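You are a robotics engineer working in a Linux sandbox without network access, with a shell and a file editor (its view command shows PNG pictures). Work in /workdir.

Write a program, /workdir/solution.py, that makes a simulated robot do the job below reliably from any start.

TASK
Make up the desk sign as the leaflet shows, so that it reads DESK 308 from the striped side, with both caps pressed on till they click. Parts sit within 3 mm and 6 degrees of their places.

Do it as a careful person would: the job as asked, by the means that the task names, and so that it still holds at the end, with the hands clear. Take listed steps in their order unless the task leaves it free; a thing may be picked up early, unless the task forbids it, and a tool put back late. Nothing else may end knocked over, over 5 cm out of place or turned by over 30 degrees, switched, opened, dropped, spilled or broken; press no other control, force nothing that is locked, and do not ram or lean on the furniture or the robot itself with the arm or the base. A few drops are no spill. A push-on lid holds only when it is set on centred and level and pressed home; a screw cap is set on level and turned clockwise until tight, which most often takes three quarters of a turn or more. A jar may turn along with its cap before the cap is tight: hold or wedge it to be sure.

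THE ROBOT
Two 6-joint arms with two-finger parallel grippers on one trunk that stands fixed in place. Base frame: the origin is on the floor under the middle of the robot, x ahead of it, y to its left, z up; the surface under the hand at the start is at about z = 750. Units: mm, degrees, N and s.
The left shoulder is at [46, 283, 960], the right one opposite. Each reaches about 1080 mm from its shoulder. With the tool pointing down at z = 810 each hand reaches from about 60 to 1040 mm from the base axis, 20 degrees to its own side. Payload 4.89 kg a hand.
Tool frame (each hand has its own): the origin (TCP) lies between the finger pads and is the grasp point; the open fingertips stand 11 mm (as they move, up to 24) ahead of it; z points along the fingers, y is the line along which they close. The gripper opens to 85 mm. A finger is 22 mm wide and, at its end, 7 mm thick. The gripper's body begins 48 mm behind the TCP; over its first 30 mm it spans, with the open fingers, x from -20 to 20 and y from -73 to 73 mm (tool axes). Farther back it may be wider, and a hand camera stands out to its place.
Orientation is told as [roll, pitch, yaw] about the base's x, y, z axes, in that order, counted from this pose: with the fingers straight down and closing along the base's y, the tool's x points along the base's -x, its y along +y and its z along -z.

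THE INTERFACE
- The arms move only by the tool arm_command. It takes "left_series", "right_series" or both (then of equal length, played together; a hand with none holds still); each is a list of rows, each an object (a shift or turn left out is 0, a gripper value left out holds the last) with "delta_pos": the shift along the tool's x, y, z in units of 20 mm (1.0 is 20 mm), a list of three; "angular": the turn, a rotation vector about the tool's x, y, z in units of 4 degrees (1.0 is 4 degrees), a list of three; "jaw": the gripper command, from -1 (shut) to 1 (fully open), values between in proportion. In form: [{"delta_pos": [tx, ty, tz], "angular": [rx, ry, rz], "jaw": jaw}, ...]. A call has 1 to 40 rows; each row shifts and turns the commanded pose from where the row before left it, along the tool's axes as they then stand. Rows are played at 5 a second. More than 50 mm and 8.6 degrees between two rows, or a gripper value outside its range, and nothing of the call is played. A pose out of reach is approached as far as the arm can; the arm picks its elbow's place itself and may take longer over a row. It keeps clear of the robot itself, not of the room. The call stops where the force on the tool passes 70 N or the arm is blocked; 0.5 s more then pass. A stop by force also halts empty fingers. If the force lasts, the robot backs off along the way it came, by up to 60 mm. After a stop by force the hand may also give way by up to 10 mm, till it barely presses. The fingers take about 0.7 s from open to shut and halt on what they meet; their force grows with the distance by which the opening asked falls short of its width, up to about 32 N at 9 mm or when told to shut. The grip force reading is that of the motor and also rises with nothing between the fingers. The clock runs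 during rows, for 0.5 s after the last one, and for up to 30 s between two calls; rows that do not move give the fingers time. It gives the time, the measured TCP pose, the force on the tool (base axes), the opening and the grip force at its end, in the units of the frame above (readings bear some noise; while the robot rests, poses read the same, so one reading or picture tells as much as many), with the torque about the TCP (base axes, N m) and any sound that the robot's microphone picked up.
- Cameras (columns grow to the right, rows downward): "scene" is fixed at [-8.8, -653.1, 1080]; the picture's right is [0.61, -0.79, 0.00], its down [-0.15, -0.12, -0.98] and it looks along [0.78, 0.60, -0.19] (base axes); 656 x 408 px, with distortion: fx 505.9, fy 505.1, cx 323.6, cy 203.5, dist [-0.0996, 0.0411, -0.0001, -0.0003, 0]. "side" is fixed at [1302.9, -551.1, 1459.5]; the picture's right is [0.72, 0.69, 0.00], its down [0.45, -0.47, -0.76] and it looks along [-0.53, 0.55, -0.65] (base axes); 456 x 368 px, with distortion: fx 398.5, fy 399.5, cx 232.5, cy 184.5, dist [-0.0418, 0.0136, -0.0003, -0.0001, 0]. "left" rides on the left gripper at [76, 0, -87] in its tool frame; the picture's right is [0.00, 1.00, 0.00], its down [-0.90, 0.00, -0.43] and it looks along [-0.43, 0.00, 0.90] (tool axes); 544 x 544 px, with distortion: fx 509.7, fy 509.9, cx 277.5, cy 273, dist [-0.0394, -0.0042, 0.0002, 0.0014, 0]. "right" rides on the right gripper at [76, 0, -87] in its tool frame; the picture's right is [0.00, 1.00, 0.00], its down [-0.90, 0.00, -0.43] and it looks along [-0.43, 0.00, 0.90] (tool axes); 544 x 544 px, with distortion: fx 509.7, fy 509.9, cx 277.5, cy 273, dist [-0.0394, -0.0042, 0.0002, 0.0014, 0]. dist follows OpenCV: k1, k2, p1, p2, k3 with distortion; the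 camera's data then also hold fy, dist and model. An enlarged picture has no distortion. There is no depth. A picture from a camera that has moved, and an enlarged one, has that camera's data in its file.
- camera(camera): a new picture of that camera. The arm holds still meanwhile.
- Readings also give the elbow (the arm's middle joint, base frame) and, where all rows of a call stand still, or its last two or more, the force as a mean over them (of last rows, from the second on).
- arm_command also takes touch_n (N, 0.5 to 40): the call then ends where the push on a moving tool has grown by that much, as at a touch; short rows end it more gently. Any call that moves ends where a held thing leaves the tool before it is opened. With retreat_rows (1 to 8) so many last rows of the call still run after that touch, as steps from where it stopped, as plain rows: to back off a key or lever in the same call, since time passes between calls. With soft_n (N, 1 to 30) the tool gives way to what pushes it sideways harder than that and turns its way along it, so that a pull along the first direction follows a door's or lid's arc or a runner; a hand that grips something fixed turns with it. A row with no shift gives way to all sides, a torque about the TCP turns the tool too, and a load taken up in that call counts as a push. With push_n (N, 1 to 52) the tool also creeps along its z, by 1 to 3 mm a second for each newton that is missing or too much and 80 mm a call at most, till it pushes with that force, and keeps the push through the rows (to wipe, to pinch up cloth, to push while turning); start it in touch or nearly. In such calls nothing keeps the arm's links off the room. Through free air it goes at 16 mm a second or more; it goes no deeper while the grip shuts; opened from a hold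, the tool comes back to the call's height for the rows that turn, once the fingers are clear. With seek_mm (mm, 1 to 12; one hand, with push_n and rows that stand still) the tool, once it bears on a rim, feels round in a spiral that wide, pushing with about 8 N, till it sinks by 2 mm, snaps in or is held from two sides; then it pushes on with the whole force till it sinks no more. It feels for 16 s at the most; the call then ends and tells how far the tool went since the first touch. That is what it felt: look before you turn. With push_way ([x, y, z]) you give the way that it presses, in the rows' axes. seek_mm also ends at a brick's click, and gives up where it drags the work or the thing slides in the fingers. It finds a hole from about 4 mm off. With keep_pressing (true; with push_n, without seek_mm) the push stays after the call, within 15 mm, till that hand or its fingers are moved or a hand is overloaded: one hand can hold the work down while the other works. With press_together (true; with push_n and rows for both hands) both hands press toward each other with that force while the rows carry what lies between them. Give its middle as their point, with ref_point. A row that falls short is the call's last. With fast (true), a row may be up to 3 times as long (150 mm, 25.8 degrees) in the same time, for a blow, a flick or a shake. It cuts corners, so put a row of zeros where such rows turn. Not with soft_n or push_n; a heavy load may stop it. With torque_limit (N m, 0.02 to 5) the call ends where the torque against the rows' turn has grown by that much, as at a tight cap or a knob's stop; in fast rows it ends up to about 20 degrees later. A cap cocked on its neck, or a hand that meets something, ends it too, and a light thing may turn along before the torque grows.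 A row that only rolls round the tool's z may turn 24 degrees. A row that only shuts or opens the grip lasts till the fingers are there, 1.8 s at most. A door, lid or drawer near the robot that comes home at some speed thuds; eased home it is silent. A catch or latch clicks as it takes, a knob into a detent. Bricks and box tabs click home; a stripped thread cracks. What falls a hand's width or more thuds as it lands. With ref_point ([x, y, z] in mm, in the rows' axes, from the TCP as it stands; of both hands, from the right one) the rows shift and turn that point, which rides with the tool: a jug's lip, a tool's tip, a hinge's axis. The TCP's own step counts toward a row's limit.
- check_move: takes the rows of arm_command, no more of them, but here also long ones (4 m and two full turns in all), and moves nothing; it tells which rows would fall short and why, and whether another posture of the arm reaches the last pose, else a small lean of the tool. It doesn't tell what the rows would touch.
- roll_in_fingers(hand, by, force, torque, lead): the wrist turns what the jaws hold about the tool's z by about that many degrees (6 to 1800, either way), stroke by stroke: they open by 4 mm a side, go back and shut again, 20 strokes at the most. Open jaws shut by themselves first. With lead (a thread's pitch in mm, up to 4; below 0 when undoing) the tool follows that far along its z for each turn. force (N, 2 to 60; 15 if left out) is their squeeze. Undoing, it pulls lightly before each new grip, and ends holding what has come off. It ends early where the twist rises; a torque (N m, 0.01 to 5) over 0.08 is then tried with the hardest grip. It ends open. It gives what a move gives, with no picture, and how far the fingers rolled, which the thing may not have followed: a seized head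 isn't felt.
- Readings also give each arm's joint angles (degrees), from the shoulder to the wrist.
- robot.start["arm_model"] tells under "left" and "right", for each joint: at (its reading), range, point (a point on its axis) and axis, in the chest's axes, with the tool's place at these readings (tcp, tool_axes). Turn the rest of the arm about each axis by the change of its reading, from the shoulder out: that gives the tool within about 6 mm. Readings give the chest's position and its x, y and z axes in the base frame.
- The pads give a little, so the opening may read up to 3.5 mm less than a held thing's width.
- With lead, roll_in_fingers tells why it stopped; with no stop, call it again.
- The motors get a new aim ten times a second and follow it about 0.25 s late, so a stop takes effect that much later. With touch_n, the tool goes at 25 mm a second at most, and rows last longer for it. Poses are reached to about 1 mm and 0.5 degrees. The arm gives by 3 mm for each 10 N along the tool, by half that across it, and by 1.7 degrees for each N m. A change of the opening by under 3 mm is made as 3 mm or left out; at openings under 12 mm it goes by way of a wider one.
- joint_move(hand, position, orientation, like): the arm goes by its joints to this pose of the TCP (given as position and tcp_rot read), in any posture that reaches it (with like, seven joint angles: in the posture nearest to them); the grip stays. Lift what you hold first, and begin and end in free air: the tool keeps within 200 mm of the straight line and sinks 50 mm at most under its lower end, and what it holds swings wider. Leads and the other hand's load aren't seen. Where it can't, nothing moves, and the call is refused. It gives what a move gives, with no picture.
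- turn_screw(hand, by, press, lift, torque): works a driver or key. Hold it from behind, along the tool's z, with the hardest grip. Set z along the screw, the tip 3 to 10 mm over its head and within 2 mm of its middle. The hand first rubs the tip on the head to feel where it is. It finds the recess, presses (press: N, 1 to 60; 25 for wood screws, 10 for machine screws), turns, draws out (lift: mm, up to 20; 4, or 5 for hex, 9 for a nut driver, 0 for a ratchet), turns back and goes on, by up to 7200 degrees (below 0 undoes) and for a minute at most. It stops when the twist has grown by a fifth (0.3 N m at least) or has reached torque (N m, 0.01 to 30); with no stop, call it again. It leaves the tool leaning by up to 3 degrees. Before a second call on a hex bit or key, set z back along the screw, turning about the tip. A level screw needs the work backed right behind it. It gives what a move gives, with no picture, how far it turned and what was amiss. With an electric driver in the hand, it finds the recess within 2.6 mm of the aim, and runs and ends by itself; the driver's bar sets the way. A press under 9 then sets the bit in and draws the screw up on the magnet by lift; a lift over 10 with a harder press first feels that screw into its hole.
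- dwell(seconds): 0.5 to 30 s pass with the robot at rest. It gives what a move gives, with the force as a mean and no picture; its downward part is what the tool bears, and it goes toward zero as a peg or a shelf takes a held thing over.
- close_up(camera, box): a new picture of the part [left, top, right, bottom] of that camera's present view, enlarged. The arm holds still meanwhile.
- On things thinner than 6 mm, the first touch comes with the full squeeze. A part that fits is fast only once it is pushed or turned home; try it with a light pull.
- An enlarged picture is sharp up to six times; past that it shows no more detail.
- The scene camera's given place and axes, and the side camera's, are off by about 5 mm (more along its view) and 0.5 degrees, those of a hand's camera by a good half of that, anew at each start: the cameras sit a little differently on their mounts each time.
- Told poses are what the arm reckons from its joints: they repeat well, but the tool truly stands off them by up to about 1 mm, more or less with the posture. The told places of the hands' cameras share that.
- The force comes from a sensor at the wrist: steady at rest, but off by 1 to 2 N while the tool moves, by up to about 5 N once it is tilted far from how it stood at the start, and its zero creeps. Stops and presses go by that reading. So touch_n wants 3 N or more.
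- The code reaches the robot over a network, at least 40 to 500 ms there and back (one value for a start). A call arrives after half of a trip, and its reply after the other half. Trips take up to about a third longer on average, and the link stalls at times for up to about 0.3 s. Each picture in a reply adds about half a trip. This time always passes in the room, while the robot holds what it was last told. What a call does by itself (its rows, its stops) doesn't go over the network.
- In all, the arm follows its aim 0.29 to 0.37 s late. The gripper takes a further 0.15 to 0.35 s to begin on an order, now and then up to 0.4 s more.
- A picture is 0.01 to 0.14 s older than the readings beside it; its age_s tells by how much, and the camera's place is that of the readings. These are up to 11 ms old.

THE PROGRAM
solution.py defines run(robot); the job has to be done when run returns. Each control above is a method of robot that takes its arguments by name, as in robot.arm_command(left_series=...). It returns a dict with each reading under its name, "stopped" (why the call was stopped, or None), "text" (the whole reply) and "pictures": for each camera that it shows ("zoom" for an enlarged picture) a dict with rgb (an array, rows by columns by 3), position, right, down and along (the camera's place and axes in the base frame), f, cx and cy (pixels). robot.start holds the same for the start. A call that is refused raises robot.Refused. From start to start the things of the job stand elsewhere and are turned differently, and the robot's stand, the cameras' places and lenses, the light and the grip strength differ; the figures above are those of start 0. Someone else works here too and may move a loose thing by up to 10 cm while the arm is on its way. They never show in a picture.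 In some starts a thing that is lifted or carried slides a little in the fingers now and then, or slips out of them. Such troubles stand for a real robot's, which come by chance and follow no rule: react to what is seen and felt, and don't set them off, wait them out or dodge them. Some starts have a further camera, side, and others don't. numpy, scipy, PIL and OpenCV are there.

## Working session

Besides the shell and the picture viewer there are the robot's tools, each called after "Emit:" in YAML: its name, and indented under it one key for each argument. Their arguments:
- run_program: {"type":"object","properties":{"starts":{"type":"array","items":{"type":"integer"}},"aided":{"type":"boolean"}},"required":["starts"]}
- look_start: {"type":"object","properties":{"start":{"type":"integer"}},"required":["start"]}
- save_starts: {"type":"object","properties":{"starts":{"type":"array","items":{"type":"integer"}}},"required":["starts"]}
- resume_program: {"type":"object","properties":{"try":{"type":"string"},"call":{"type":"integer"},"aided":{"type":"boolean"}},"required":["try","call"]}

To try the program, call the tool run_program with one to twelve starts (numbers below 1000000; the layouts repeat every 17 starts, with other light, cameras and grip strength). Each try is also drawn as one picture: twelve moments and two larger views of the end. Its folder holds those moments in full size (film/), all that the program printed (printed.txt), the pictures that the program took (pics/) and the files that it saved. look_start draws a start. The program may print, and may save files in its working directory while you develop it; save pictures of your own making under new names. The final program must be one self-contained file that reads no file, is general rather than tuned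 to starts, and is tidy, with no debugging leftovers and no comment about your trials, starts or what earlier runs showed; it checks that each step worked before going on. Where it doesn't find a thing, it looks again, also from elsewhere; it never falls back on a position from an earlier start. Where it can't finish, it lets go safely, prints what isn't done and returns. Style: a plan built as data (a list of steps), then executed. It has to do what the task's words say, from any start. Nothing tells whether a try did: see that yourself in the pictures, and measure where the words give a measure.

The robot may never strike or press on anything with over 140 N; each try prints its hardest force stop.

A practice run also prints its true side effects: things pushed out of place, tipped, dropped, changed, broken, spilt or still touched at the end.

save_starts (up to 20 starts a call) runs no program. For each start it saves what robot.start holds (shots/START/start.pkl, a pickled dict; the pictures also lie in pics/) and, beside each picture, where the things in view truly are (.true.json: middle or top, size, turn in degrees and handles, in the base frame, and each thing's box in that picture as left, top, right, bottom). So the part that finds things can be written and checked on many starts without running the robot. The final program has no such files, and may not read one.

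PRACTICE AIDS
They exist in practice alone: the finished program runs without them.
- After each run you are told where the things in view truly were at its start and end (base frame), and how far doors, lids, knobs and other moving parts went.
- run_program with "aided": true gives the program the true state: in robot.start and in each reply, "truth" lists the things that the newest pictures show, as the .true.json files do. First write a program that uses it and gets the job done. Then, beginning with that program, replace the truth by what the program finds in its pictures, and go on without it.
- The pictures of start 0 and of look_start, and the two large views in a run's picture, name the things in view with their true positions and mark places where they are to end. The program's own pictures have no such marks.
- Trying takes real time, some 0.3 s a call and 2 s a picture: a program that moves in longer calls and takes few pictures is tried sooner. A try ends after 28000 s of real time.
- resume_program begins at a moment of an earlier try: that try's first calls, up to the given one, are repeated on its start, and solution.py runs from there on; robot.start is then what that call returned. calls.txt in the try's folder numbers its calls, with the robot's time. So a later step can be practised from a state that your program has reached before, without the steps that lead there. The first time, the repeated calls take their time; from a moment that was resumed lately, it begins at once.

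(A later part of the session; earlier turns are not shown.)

```bash
cd /workdir && L=runs/017_start17/log.txt; sed -n '/>> advance the DESK/,/>> advance the 3/p' $L | cut -c1-170 | grep -v PIC; echo ......; grep -B14 -m1 'NOTE TROUBLE in pick' $L | cut -c1-170; echo ....; sed -n '/>> press the left/,/<< press/p' $L | cut -c1-170;  grep -B11 -m1 'NOTE TROUBLE in press' $L | cut -c1-170
```

```text
>> advance the DESK tile in its slot
>> examine <WORD DESK [ 945.7 -287.8  784. ][-101.5    0.     0. ]>
    #53 t118.8 r n33   [905.1, -214.5, 924.5] [0.1, -16.6, -61.5] F [0.0, -0.3, -0.3] w 85.3 0.1  
    #55 t121.7 r n8   [862.1, -271.0, 924.3] [-0.2, -16.4, -11.4] F [0.0, 0.4, 0.2] w 85.3 0.0  
    #57 t124.6 r n8   [879.9, -340.9, 924.0] [0.0, -16.5, 38.5] F [-0.9, 0.0, 0.8] w 85.3 0.0  
   fit27 WORD [54, 56, 58] [ 944.5 -287.8  784.3][-101.4   -0.1    0.3] d [ 0.2 -1.2  0.3] [ 0.3 -0.1  0. ] sup 0.99 0.96 n 134
<< examine True <WORD DESK [ 944.5 -287.8  784. ][-101.4   -0.     0. ]> cpu 0.3
>> pick move(right grip [ 0.   0.  13.4][  0.   0. 180.] to [699.2  54.5 794.2][-130.6    0.     0. ]) <WORD DESK [ 944.5 -287.8  784. ][-101.4   -0.     0. ]>
    #59 t127.8 r n8   [944.1, -288.2, 852.3] [0.2, 0.0, 78.5] F [-0.1, 0.1, 0.6] w 85.3 0.1  
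    #60 t129.6 r n1  -0.3176470588235294 [944.1, -288.2, 852.5] [0.2, 0.0, 78.5] F [0.0, 0.1, 0.3] w 28.8 0.2  
   fit28 WORD [61] [ 945.  -286.8  784. ][-101.2   -0.     0. ] d [-1.1  0.2 -0. ] [0.  0.  0.2] sup 0.80 0.22 n 56
    #62 t131.4 r n2   [945.1, -287.5, 844.7] [0.2, 0.0, 78.5] F [0.1, 0.0, 0.3] w 28.8 0.0  
    #63 t134.3 r n10 {'touch_n': 7}  [944.8, -287.6, 797.2] [0.2, 0.0, 78.5] F [-0.3, 0.0, 0.3] w 28.8 0.0  
    #64 t135.4 r n1   [944.8, -287.6, 797.5] [0.2, 0.0, 78.5] F [-0.3, 0.2, 0.4] w 28.8 0.0  
    #65 t137.2 r n1  -1 [944.8, -287.6, 797.4] [0.2, 0.0, 78.5] F [-0.3, 0.0, 0.1] w 4.7 23.3  
      TRUE word tile (945.0, -287.0, 784.0) -101.0 0
    #66 t138.9 r n4   [944.8, -287.5, 827.6] [0.2, 0.0, 78.5] F [-0.1, 0.1, -0.6] w 4.7 22.9  
      TRUE word tile (945.0, -287.0, 814.0) -101.0 0
<< pick  cpu 0.1
>> insert right the DESK tile in its slot [699.2  54.5 794.2][-130.6    0.     0. ]
    #67 t144.5 r n23   [588.1, 2.4, 953.7] [0.0, 0.0, 49.5] F [-0.4, -0.3, -0.3] w 4.7 23.3  
      TRUE word tile (588.0, 3.0, 940.0) -131.0 0
   fit29 WORD [68] [588.7   2.4 940.3][-130.6   -0.     0.1] d [ 0.4  0.3 -0. ] [-0.   0.  -0.1] sup 1.00 0.91 n 37
   fit30 STAND [68] [661.3  10.3 750.2][-130.6    0.     0. ] d [-0.  0.  0.] [0.  0.  0.1] sup 0.90 0.85 n 351
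    #69 t147.7 r n9   [698.1, 53.4, 848.9] [0.0, 0.0, 49.4] F [-0.2, 0.0, 0.0] w 4.7 23.4  
      TRUE word tile (698.0, 54.0, 835.0) -131.0 0
   fit31 WORD [70] [698.6  53.2 835.3][-130.8   -0.     0. ] d [ 0.5  0.3 -0. ] [-0.   0.  -0.2] sup 1.00 0.91 n 37
   fit32 STAND [70] [661.   10.2 750.2][-130.6    0.     0. ] d [ 0.3 -0.2  0. ] [ 0.  0. -0.] sup 0.89 0.87 n 122
    #71 t150.3 r n6 {'touch_n': 6}  [698.0, 53.3, 821.9] [0.0, 0.0, 49.4] F [-0.1, -0.1, 0.1] w 4.7 23.8  
      TRUE word tile (698.0, 53.0, 808.0) -131.0 0
    #72 t151.9 r n3   [698.5, 53.7, 822.4] [0.0, 0.0, 49.4] F [-0.2, 0.0, -0.2] w 4.7 23.7  
      TRUE word tile (698.0, 54.0, 809.0) -131.0 0
    #73 t155.3 r n12 {'touch_n': 8}  [698.6, 54.3, 807.4] [-0.1, 0.0, 49.5] F [-0.6, -0.4, 7.3] w 4.7 23.1  
      TRUE word tile (699.0, 54.0, 794.0) -131.0 0
    #74 t157.2 r n1  -0.6070588235294118 [698.6, 54.3, 807.4] [0.0, 0.0, 49.5] F [-0.1, 0.2, 0.4] w 16.9 0.0  
      TRUE word tile (698.0, 54.0, 794.0) -131.0 0
    #75 t159.6 r n7   [698.6, 54.3, 858.8] [0.0, -0.1, 49.5] F [-0.1, -0.2, -0.5] w 16.9 0.1  
<< insert  cpu 0.3
>> sits the DESK tile in its slot
    #76 t165.0 r n22   [328.9, -482.9, 1130.3] [-0.1, -0.2, -0.1] F [0.0, 0.1, -0.1] w 16.9 0.1  
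    #77 t169.1 l n16   [611.9, 118.0, 943.8] [-0.1, -22.6, -65.7] F [-0.4, -0.7, 1.2] w 85.3 0.0  
    #79 t172.1 l n8   [545.7, 41.7, 944.4] [0.2, -22.6, -15.7] F [-0.9, -0.9, 0.8] w 85.3 0.1  
   fit33 STAND [78, 80] [661.1  10.4 750.2][-130.3    0.     0. ] d [ 0.1 -0.2  0. ] [0.  0.  0.3] sup 0.89 0.83 n 922
   fit34 WORD [78, 80] [698.6  54.5 794.2][-130.4    0.     0.1] d [ 0.3  0.2 -0. ] [ 0.1  0.  -0.1] sup 0.97 0.94 n 89
<< sits True cpu 0.3
<< advance  cpu 1.1
>> advance the 3 tile in its slot
......
<< examine True <CAP cap [847.    0.2 757.8][   0.    0. -180.]> cpu 0.4
>> pick move(right grip [ 18.7   0.  -18.7][  0. -45.   0.] to [ 722.  -114.   757.8][-30. -90.   0.]) <CAP cap [847.    0.2 757.8][   0.    0. -180.]>
    #288 t555.7 l n24   [331.3, 483.7, 1130.3] [0.1, -0.1, -0.2] F [0.1, 0.3, -0.1] w 85.3 0.1  
    #289 t561.3 r n23   [797.3, -29.3, 815.6] [0.2, -45.0, 29.8] F [-1.0, 0.2, 1.8] w 27.7 0.1  
    #290 t562.8 r n1  -0.06823529411764706 [797.3, -29.4, 815.6] [0.2, -45.0, 29.8] F [-0.6, 0.1, 1.6] w 39.6 0.0  
    #291 PIC right f2130
   fit73 CAP [291] [844.2  -1.9 757.8][-150.   -0.  180.] d [ 3.5 -0.3  0. ] [0. 0. 0.] sup 0.91 0.80 n 70
    #292 t564.6 r n2   [800.0, -29.3, 810.0] [0.2, -45.0, 29.8] F [-0.2, 0.0, 1.2] w 39.6 0.0  
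    #293 t567.5 r n10 {'touch_n': 7}  [827.7, -11.7, 777.0] [0.2, -45.0, 29.8] F [-0.8, 0.2, 1.4] w 39.6 0.1  
    #294 t568.7 r n1   [827.6, -11.8, 777.0] [0.2, -45.0, 29.8] F [-1.1, 0.1, 1.2] w 39.6 0.1  
    #295 t570.4 r n1  -1 [828.2, -12.5, 776.8] [0.2, -45.0, 29.8] F [-0.8, 0.4, 1.3] w 0.0 21.1  
      TRUE post cap (853.0, 2.0, 758.0) -69.0 0
    #296 t572.1 r n1  -0.06823529411764706 [828.2, -12.5, 776.9] [0.2, -45.0, 29.8] F [-0.7, 0.5, 1.6] w 40.0 0.0  
    #297 t574.4 r n7   [794.3, -32.0, 815.8] [0.2, -45.0, 29.8] F [-0.5, -0.1, 1.0] w 40.0 0.1  
NOTE TROUBLE in pick the fingers did not close on the cap
....
    #447 t892.4 l n6   [590.0, -73.3, 900.7] [0.0, -0.4, -43.0] F [0.2, -0.3, 0.3] w 85.0 0.0  
    #448 t895.2 l n1  -1 [589.9, -73.5, 900.9] [0.0, -0.5, -43.0] F [0.0, -0.3, 0.2] w 0.0 19.5  
    #449 t898.8 l n14 {'touch_n': 5}  [590.3, -74.0, 872.4] [0.0, -0.5, -43.0] F [-0.3, -0.4, 1.0] w 0.0 16.8 stopped in row 14 (left hand): the force on the tool changed
    #450 t901.4 l n8 {'push_n': 15}  [590.6, -74.0, 872.0] [0.1, -0.6, -43.0] F [-3.2, 2.2, 16.3] w 0.0 16.3  
      TRUE number eight tile (607.0, -51.0, 794.0) -131.0 0
      TRUE post cap (589.0, -73.0, 841.0) 8.0 1
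    #451 t903.9 l n8 {'push_n': 30}  [590.9, -74.3, 870.8] [0.1, -0.6, -43.0] F [-6.2, 4.3, 28.5] w 0.0 16.2  snap
      TRUE post cap (589.0, -73.0, 840.0) 8.0 1
    #452 t905.6 l n4   [589.7, -72.6, 885.9] [0.1, 0.1, -43.0] F [0.1, -0.1, -0.5] w 0.0 19.3  
      TRUE post cap (733.0, 94.0, 841.0) -56.0 0
      TRUE post cap (589.0, -73.0, 840.0) 8.0 0
NOTE TROUBLE in press the left arm fell short
```

```bash
cd /workdir && L=runs/017_start18/log.txt; sed -n '/>> advance the 3/,/<< unload/p' $L | cut -c1-150 | grep -v PIC | sed -n '11,42p'; echo ...; sed -n '/>> set_down/,/<< set_down/p' $L | cut -c1-150; sed -n '/<< set_down/,/NOTE TR/p' $L | grep -v '^    #\|TRUE\|BLOCK\|RAIL\|STAND' | cut -c1-150 | head -50
```

```text
   fit33 DIGIT [89] [ 873.6 -484.2  784. ][-104.7    0.     0. ] d [0.3 0.1 0. ] [-0.  0. -1.] sup 0.96 0.87 n 56
    #90 t173.0 r n2   [873.6, -484.3, 844.3] [-0.1, 0.1, -104.8] F [-0.1, -0.9, 1.3] w 29.2 0.0  
    #91 t175.8 r n10 {'touch_n': 7}  [873.7, -484.7, 797.0] [-0.1, 0.1, -104.8] F [0.2, -0.1, 0.0] w 29.2 0.1  
    #92 t176.8 r n1   [873.7, -484.7, 797.1] [-0.1, 0.1, -104.8] F [0.0, -0.1, 0.2] w 29.2 0.1  
    #93 t178.4 r n1  -1 [873.7, -484.7, 797.1] [-0.1, 0.1, -104.8] F [0.2, -0.1, 0.2] w 4.7 24.9  
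      TRUE number three tile (874.0, -484.0, 784.0) -105.0 0
      TRUE slotted block (892.0, -411.0, 759.0) -104.0 0
    #94 t179.9 r n4   [873.8, -484.2, 827.2] [-0.1, 0.1, -104.8] F [-0.3, -1.1, -0.6] w 4.7 25.5  
      TRUE number three tile (874.0, -484.0, 814.0) -105.0 0
<< pick  cpu 0.1
>> insert right the 3 tile in its slot [ 528.6 -294.7  793.9][-67.8   0.    0. ]
    #95 t185.6 r n24   [462.0, -259.2, 954.1] [-0.1, 0.2, -68.3] F [0.3, -0.7, -0.4] w 4.7 25.7  
      TRUE number three tile (462.0, -259.0, 941.0) -68.0 0
      TRUE number three tile (462.0, -259.0, 942.0) -68.0 0
   fit34 DIGIT [96] [ 462.1 -259.5  941. ][-69.2   0.1  -0.1] d [0.8 0.1 0. ] [-0.  -0.  -0.9] sup 0.95 0.85 n 21
   fit35 STAND [96] [ 526.7 -290.3  749.9][-67.8   0.    0. ] d [-0.1 -0.1  0. ] [0. 0. 0.] sup 0.86 0.71 n 311
    #97 t188.1 r n8   [529.3, -294.2, 848.0] [-0.1, -0.1, -68.3] F [-0.2, -0.4, 0.2] w 4.7 25.3  
      TRUE number three tile (530.0, -294.0, 835.0) -68.0 0
      TRUE number three tile (530.0, -294.0, 836.0) -68.0 0
   fit36 DIGIT [98] [ 529.7 -294.7  835. ][-68.8  -0.2  -0.1] d [0.8 0.2 0. ] [-0.  -0.  -0.5] sup 0.65 0.24 n 20
   fit37 STAND [98] [ 526.8 -290.3  749.9][-67.8   0.    0. ] d [0.  0.1 0. ] [0.  0.  0.1] sup 0.85 0.78 n 89
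    #99 t190.3 r n6 {'touch_n': 6}  [529.5, -294.4, 821.1] [-0.1, -0.1, -68.3] F [0.0, -0.5, 0.4] w 4.7 25.4  
      TRUE number three tile (530.0, -294.0, 808.0) -68.0 0
    #100 t191.7 r n3   [528.9, -294.9, 821.6] [-0.1, -0.1, -67.8] F [-0.3, 0.0, -0.6] w 4.7 24.8  
      TRUE number three tile (529.0, -295.0, 809.0) -68.0 0
    #101 t193.7 r n12 {'touch_n': 8}  [528.9, -295.0, 816.1] [-0.2, -0.1, -67.8] F [-0.6, -0.5, 0.4] w 4.7 25.6 stopped in row 7 (right hand): the for
      TRUE number three tile (529.0, -295.0, 803.0) -68.0 0
    #102 t194.8 r n2   [528.9, -294.9, 824.1] [-0.1, -0.1, -67.8] F [-0.2, -0.3, -0.7] w 4.7 25.2  
      TRUE number three tile (529.0, -295.0, 812.0) -68.0 0
    #103 t195.8 r n1 {'touch_n': 6}  [528.9, -296.4, 821.6] [0.3, 0.2, -67.7] F [-0.5, -0.2, 0.0] w 4.7 25.1  
      TRUE number three tile (529.0, -296.0, 809.0) -68.0 0
    #104 t197.8 r n12 {'touch_n': 8}  [528.7, -295.6, 816.6] [0.3, 0.2, -67.8] F [0.5, 0.4, 1.0] w 4.7 25.3 stopped in row 7 (right hand): the force o
...
>> set_down right [530.  -2. 778.][30.  0.  0.]
    #149 t263.5 r n23   [528.9, -1.7, 830.7] [-0.1, 0.2, 30.0] F [-0.5, -0.3, 0.4] w 4.7 25.5  
      TRUE number three tile (529.0, -1.0, 818.0) 30.0 0
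      TRUE slotted block (654.0, 163.0, 759.0) -116.0 0
    #150 t265.9 r n8 {'touch_n': 4}  [529.1, -1.6, 794.3] [-0.1, 0.2, 30.0] F [-0.5, -0.4, -0.5] w 4.7 26.0  
      TRUE number three tile (529.0, -1.0, 782.0) 30.0 0
    #151 t267.8 r n7 {'touch_n': 3}  [529.5, -1.5, 790.7] [-0.1, 0.2, 30.0] F [-0.4, -0.1, 0.7] w 4.7 24.9 stopped in row 7 (right hand): the force on
      TRUE number three tile (529.0, -1.0, 778.0) 30.0 0
    #152 t269.2 r n1  -0.6070588235294118 [529.5, -1.5, 790.7] [-0.1, 0.2, 30.0] F [-0.3, 0.2, 0.1] w 16.8 0.1  
    #153 t271.4 r n7   [528.6, -2.0, 846.2] [-0.1, 0.2, 30.0] F [-0.7, -0.3, -0.7] w 16.8 0.1  
<< set_down  cpu 0.1
<< set_down  cpu 0.1
NOTE set_down
<< unload  cpu 0.1
>> survey
   fit51 CAP [156, 158, 160, 162] [1078.2 -115.7  757.8][0. 0. 0.] d [5.7 0.3 0. ] [0. 0. 0.] sup 0.45 0.20 n 361
   fit52 CAP [156, 158, 160, 162] [ 843.5 -198.2  757.8][0. 0. 0.] d [ 0.1 -0.1  0. ] [0. 0. 0.] sup 0.80 0.81 n 420
   fit53 CAP [156, 158, 160, 162] [ 777.5 -194.8  757.8][0. 0. 0.] d [-0.1  0.   0. ] [0. 0. 0.] sup 0.75 0.74 n 418
   fit54 CAP [156, 158, 160, 162] [1137.9 -115.4  757.8][0. 0. 0.] d [-4.7 -0.5  0. ] [0. 0. 0.] sup 0.52 0.30 n 210
   fit55 CAP [156, 158, 160, 162] [1034.1 -245.9  757.8][0. 0. 0.] d [-3.6 -0.7  0. ] [0. 0. 0.] sup 0.21 0.17 n 420
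<< survey  cpu 13.5
   thing < leaflet [1028.2  140.6  883. ][-86.   0. -25.]> [229.4  78.  151. ]
   thing < block [ 891.7 -411.7  750. ][76.2  0.   0. ]> [105.  24.   9.]
   thing <DIGIT 6 [ 909.6 -338.9  784. ][-103.8    0.     0. ]> [18.   2.5 28. ]
   thing < block [654.7 162.8 750. ][63.9  0.   0. ]> [85. 24.  9.]
   thing <DIGIT 0 [630.5 113.4 784. ][-116.1    0.     0. ]> [18.   2.5 28. ]
   thing <DIGIT 5 [654.7 162.8 784. ][-116.1    0.     0. ]> [18.   2.5 28. ]
   thing <DIGIT 8 [678.9 212.2 784. ][-116.1    0.     0. ]> [18.   2.5 28. ]
   thing <CAP cap [ 843.5 -198.2  757.8][0. 0. 0.]> [7.8 7.8 7.8]
   thing <CAP cap [ 777.5 -194.8  757.8][0. 0. 0.]> [7.8 7.8 7.8]
   thing <CAP cap [1137.9 -115.4  757.8][0. 0. 0.]> [7.8 7.8 7.8]
   mount [-0.7 -2.2 -2.3] [ 0.2 -0.1  0.1]
   mount [ 1.4 -1.6  0.5] [ 0.  -0.2 -0.1]
>> advance the 3 tile in its slot
>> examine < spot [1037.7 -245.3  755.3][0. 0. 0.]>
   fit56 CAP [188, 190, 192] [1034.1 -247.2  751.3][  1.8 -15.5 -86. ] d [-3.2  5.2 -1.4] [ 4.1 -2.3 -0. ] sup 0.39 0.15 n 216
   fit57 CAP [188, 190, 192] [1033.8 -247.3  751.8][ -0.7 -15.4  88.7] d [-3.4 -4.7  1.6] [-1.8 -0.1 -0. ] sup 0.38 0.11 n 216
   fit58 DIGIT [188, 190, 192] [1033.9 -255.1  760. ][-178.1  -52.2  -92.5] d [-6.5  0.4  3. ] [-0.1 -2.3  0.4] sup 0.36 0.04 n 205
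   fit59 WORD [188, 190, 192] [1022.6 -260.3  775. ][ 89.7  -0.1 144.3] d [-1.7 -0.3 -2.4] [1.8 0.7 0.1] sup 0.39 0.07 n 164
<< examine False < spot [1037.7 -245.3  755.3][0. 0. 0.]> cpu 2.4
>> examine < spot [1069.7 -116.   759.8][0. 0. 0.]>
   fit60 CAP [194, 196, 198] [1075.2 -113.4  753.5][ 89.9 -57.6 -89.8] d [-1.5  3.4 -2.4] [ 0.6 -0.8  0. ] sup 0.28 0.08 n 140
   fit61 CAP [194, 196, 198] [1075.2 -113.4  753.5][ 89.5 -57.6  90.6] d [-1.5 -3.4  2.4] [0.7 0.6 0. ] sup 0.28 0.08 n 140
   fit62 DIGIT [194, 196, 198] [1051.3 -114.2  760.2][-55.4  33.  -95.8] d [-1.2  1.6 -1.6] [-2.2  4.   1. ] sup 0.22 0.08 n 157
   fit63 WORD [194, 196, 198] [1065.4 -135.6  785.5][-159.4  -25.6  138.7] d [ 1.5 -0.3 -0.2] [ 0.1 -0.2 -0.1] sup 0.25 0.05 n 166
<< examine False < spot [1069.7 -116.   759.8][0. 0. 0.]> cpu 1.9
>> examine <DIGIT 6 [ 909.6 -338.9  784. ][-103.8    0.     0. ]>
   fit64 DIGIT [200, 202, 204] [ 909.1 -338.2  784.2][-103.8    0.2    0.1] d [-0.6 -0.6  0.2] [0.1 0.2 0. ] sup 0.98 0.96 n 133
<< examine True <DIGIT 6 [ 909.1 -338.2  784. ][-103.8    0.     0. ]> cpu 0.3
>> examine <DIGIT 0 [630.5 113.4 784. ][-116.1    0.     0. ]>
   fit65 DIGIT [207, 209, 211] [630.  113.2 783.7][-115.4    0.3    0.1] d [ 0.3 -0.4 -0.3] [0.1 0.3 0.6] sup 0.95 0.92 n 133
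<< examine True <DIGIT 0 [630.  113.2 784. ][-115.4    0.     0. ]> cpu 0.3
>> examine <DIGIT 5 [654.7 162.8 784. ][-116.1    0.     0. ]>
   fit66 DIGIT [213, 215, 217] [653.7 162.7 783.8][-115.6    0.3    0.2] d [ 0.5 -0.9 -0.2] [0.2 0.3 0.4] sup 0.99 0.97 n 133
<< examine True <DIGIT 5 [653.7 162.7 784. ][-115.6    0.     0. ]> cpu 0.3
>> examine <DIGIT 8 [678.9 212.2 784. ][-116.1    0.     0. ]>
   fit67 DIGIT [219, 221, 223] [677.9 212.3 783.7][-115.6    0.2    0.1] d [ 0.3 -0.9 -0.3] [0.1 0.2 0.5] sup 0.99 0.97 n 133
<< examine True <DIGIT 8 [677.9 212.3 784. ][-115.6    0.     0. ]> cpu 0.3
NOTE TROUBLE in advance the 3 was not found
```

```bash
cd /workdir && L=runs/017_start21/log.txt; grep '>> pick\|<< examine\|leaflet' $L | cut -c1-210; sed -n '/>> sits the top/,/NOTE TROUBLE in survey/p' $L | grep -v '^    #\|TRUE' | cut -c1-150 | head -9; L=runs/017_start24/log.txt; sed -n '/<< survey/,/NOTE/p' $L | grep -v '^    #' | cut -c1-150 | head -26
```

```text
      TRUE desk sign leaflet (1099.0, 287.0, 883.0) -92.0 0
   thing < leaflet [1072.1  283.3  883. ][-90.   0. -25.]> [241.2  78.  151. ]
<< examine True <WORD DESK [ 931.8 -282.7  784. ][-107.4   -0.    -0. ]> cpu 0.3
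>> pick move(right grip [ 0.   0.  13.4][  0.   0. 180.] to [562.  46. 778.][-150.    0.    0.]) <WORD DESK [ 931.8 -282.7  784. ][-107.4   -0.    -0. ]>
<< examine True <WORD DESK [562.4  46.4 778. ][-149.8    0.     0. ]> cpu 0.3
>> pick move(left grip [ 4.5  0.  12.3][  0.  20. 180.] to [910.8 -31.4 793.8][110.   0.   0.]) <WORD DESK [562.4  46.4 778. ][-149.8    0.     0. ]>
<< examine True <DIGIT 3 [ 909.2 -354.3  784. ][-107.   -0.   -0.]> cpu 0.3
>> pick move(right grip [ 0.   0.  12.2][-90.   0. 180.] to [562.  14. 778.][-60.   0.   0.]) <DIGIT 3 [ 909.2 -354.3  784. ][-107.   -0.   -0.]>
<< examine True <DIGIT 3 [563.5  14.2 778. ][-60.6   0.   -0. ]> cpu 0.3
>> pick move(left grip [ 1.2  0.  13.3][180.  -5. 180.] to [889.5  27.4 793.8][109.8   0.    0. ]) <DIGIT 3 [563.5  14.2 778. ][-60.6   0.   -0. ]>
<< examine True <DIGIT 0 [893.3 221.8 784. ][-77.6  -0.   -0. ]> cpu 0.3
>> pick move(left grip [ 0.   0.  13.4][  0.   0. 180.] to [876.5  63.8 793.8][109.8   0.    0. ]) <DIGIT 0 [893.3 221.8 784. ][-77.6  -0.   -0. ]>
<< examine True <DIGIT 8 [868.8 329.3 784. ][-77.   0.   0.]> cpu 0.3
>> pick move(left grip [ 0.   0.  13.4][  0.   0. 180.] to [863.1 100.  793.8][109.7   0.    0. ]) <DIGIT 8 [868.8 329.3 784. ][-77.   0.   0.]>
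<< examine True <RAIL rail [687.6  14.7 757. ][68.5  0.   0. ]> cpu 0.6
>> pick move(left grip [ 1.7  0.  19.6][  0.   5. 180.] to [891.1  22.7 824.8][109.8   0.    0. ]) <RAIL rail [687.6  14.7 757. ][68.5  0.   0. ]>
>> sits the top rail on the posts
   fit74 STAND [261, 263] [891.3  23.1 749.8][109.8   0.    0. ] d [ 0.2 -0.3  0. ] [0. 0. 0.] sup 0.78 0.76 n 482
   fit75 RAIL [261, 263] [889.4  21.9 826.3][110.7  -0.8   0.5] d [-0.5  2.2  1.6] [ 0.5 -0.8  0.9] sup 0.91 0.89 n 341
<< sits False cpu 0.2
NOTE TROUBLE in advance the rail is not in its place
>> unload
<< unload  cpu 0.0
>> survey
   fit76 STAND [294] [891.3  23.3 750.3][109.8   0.    0. ] d [ 0.7 -1.7  0.3] [ 0.   0.  -0.2] sup 0.79 0.65 n 395
<< survey  cpu 14.2
   thing < leaflet [1073.1  293.4  883. ][-82.   0. -25.]> [241.2  78.  151. ]
   thing < block [832.3 323.4 750. ][58.1  0.   0. ]> [105.  24.   9.]
   thing <DIGIT 0 [792.7 259.7 784. ][-121.9    0.     0. ]> [18.   2.5 28. ]
   thing <WORD  [832.3 323.4 784. ][58.1  0.   0. ]> [42.   2.5 28. ]
   thing < block [ 860.3 -274.3  750. ][111.9   0.    0. ]> [85. 24.  9.]
   thing <DIGIT  [ 880.8 -325.3  784. ][111.9   0.    0. ]> [18.   2.5 28. ]
   thing <DIGIT  [ 860.3 -274.3  784. ][111.9   0.    0. ]> [18.   2.5 28. ]
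   thing <DIGIT 6 [ 839.8 -223.2  784. ][-68.1   0.    0. ]> [18.   2.5 28. ]
   thing <RAIL rail [581.3 -17.9 757.9][101.3   0.    0. ]> [118.   8.   7.]
   thing <CAP cap [703.5  60.9 757.8][0. 0. 0.]> [7.8 7.8 7.8]
   thing <CAP cap [ 712.5 -284.8  757.8][0. 0. 0.]> [7.8 7.8 7.8]
   mount [-2.5  0.   8.7] [-0.   0.2 -0.1]
   mount [0.6 3.9 2.4] [-0.1 -0.2 -0.3]
>> advance the DESK tile in its slot
>> examine <WORD  [832.3 323.4 784. ][58.1  0.   0. ]>
   fit31 WORD [55, 57, 59] [836.2 326.1 783.9][58.4  0.2 -3.9] d [ 4.3 -1.8 -0.1] [-3.9  0.2  0.3] sup 0.48 0.44 n 128
   fit32 CAP [55, 57, 59] [827.6 315.  778.2][-37.7 -43.  -85.4] d [-1.2  0.8  0.5] [10.   5.7 -0.4] sup 0.32 0.27 n 224
   fit33 CAP [55, 57, 59] [827.7 315.2 778.2][-32.1 -42.8  90.2] d [-1.2 -0.7 -0.8] [ 9.4 -1.6  0.3] sup 0.30 0.22 n 224
   fit34 DIGIT [55, 57, 59] [833.5 323.7 790.2][-137.9  -83.8   18.8] d [-0.3 -0.9 -2.6] [1.8 1.8 2.3] sup 0.31 0.07 n 207
   fit35 WORD [55, 57, 59] [830.4 316.6 794.5][-107.    54.8   19.9] d [ 0.7 -1.2 -0.9] [ 1.   2.6 -1.2] sup 0.26 0.11 n 141
<< examine False <WORD  [832.3 323.4 784. ][58.1  0.   0. ]> cpu 1.8
NOTE TROUBLE in advance the  is not where it was
<< survey  cpu 16.1
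   thing < leaflet [1075.9  309.5  883. ][-84.   0. -25.]> [228.6  78.  151. ]
   thing < block [ 867.6 -292.5  750. ][111.8   0.    0. ]> [105.  24.   9.]
```

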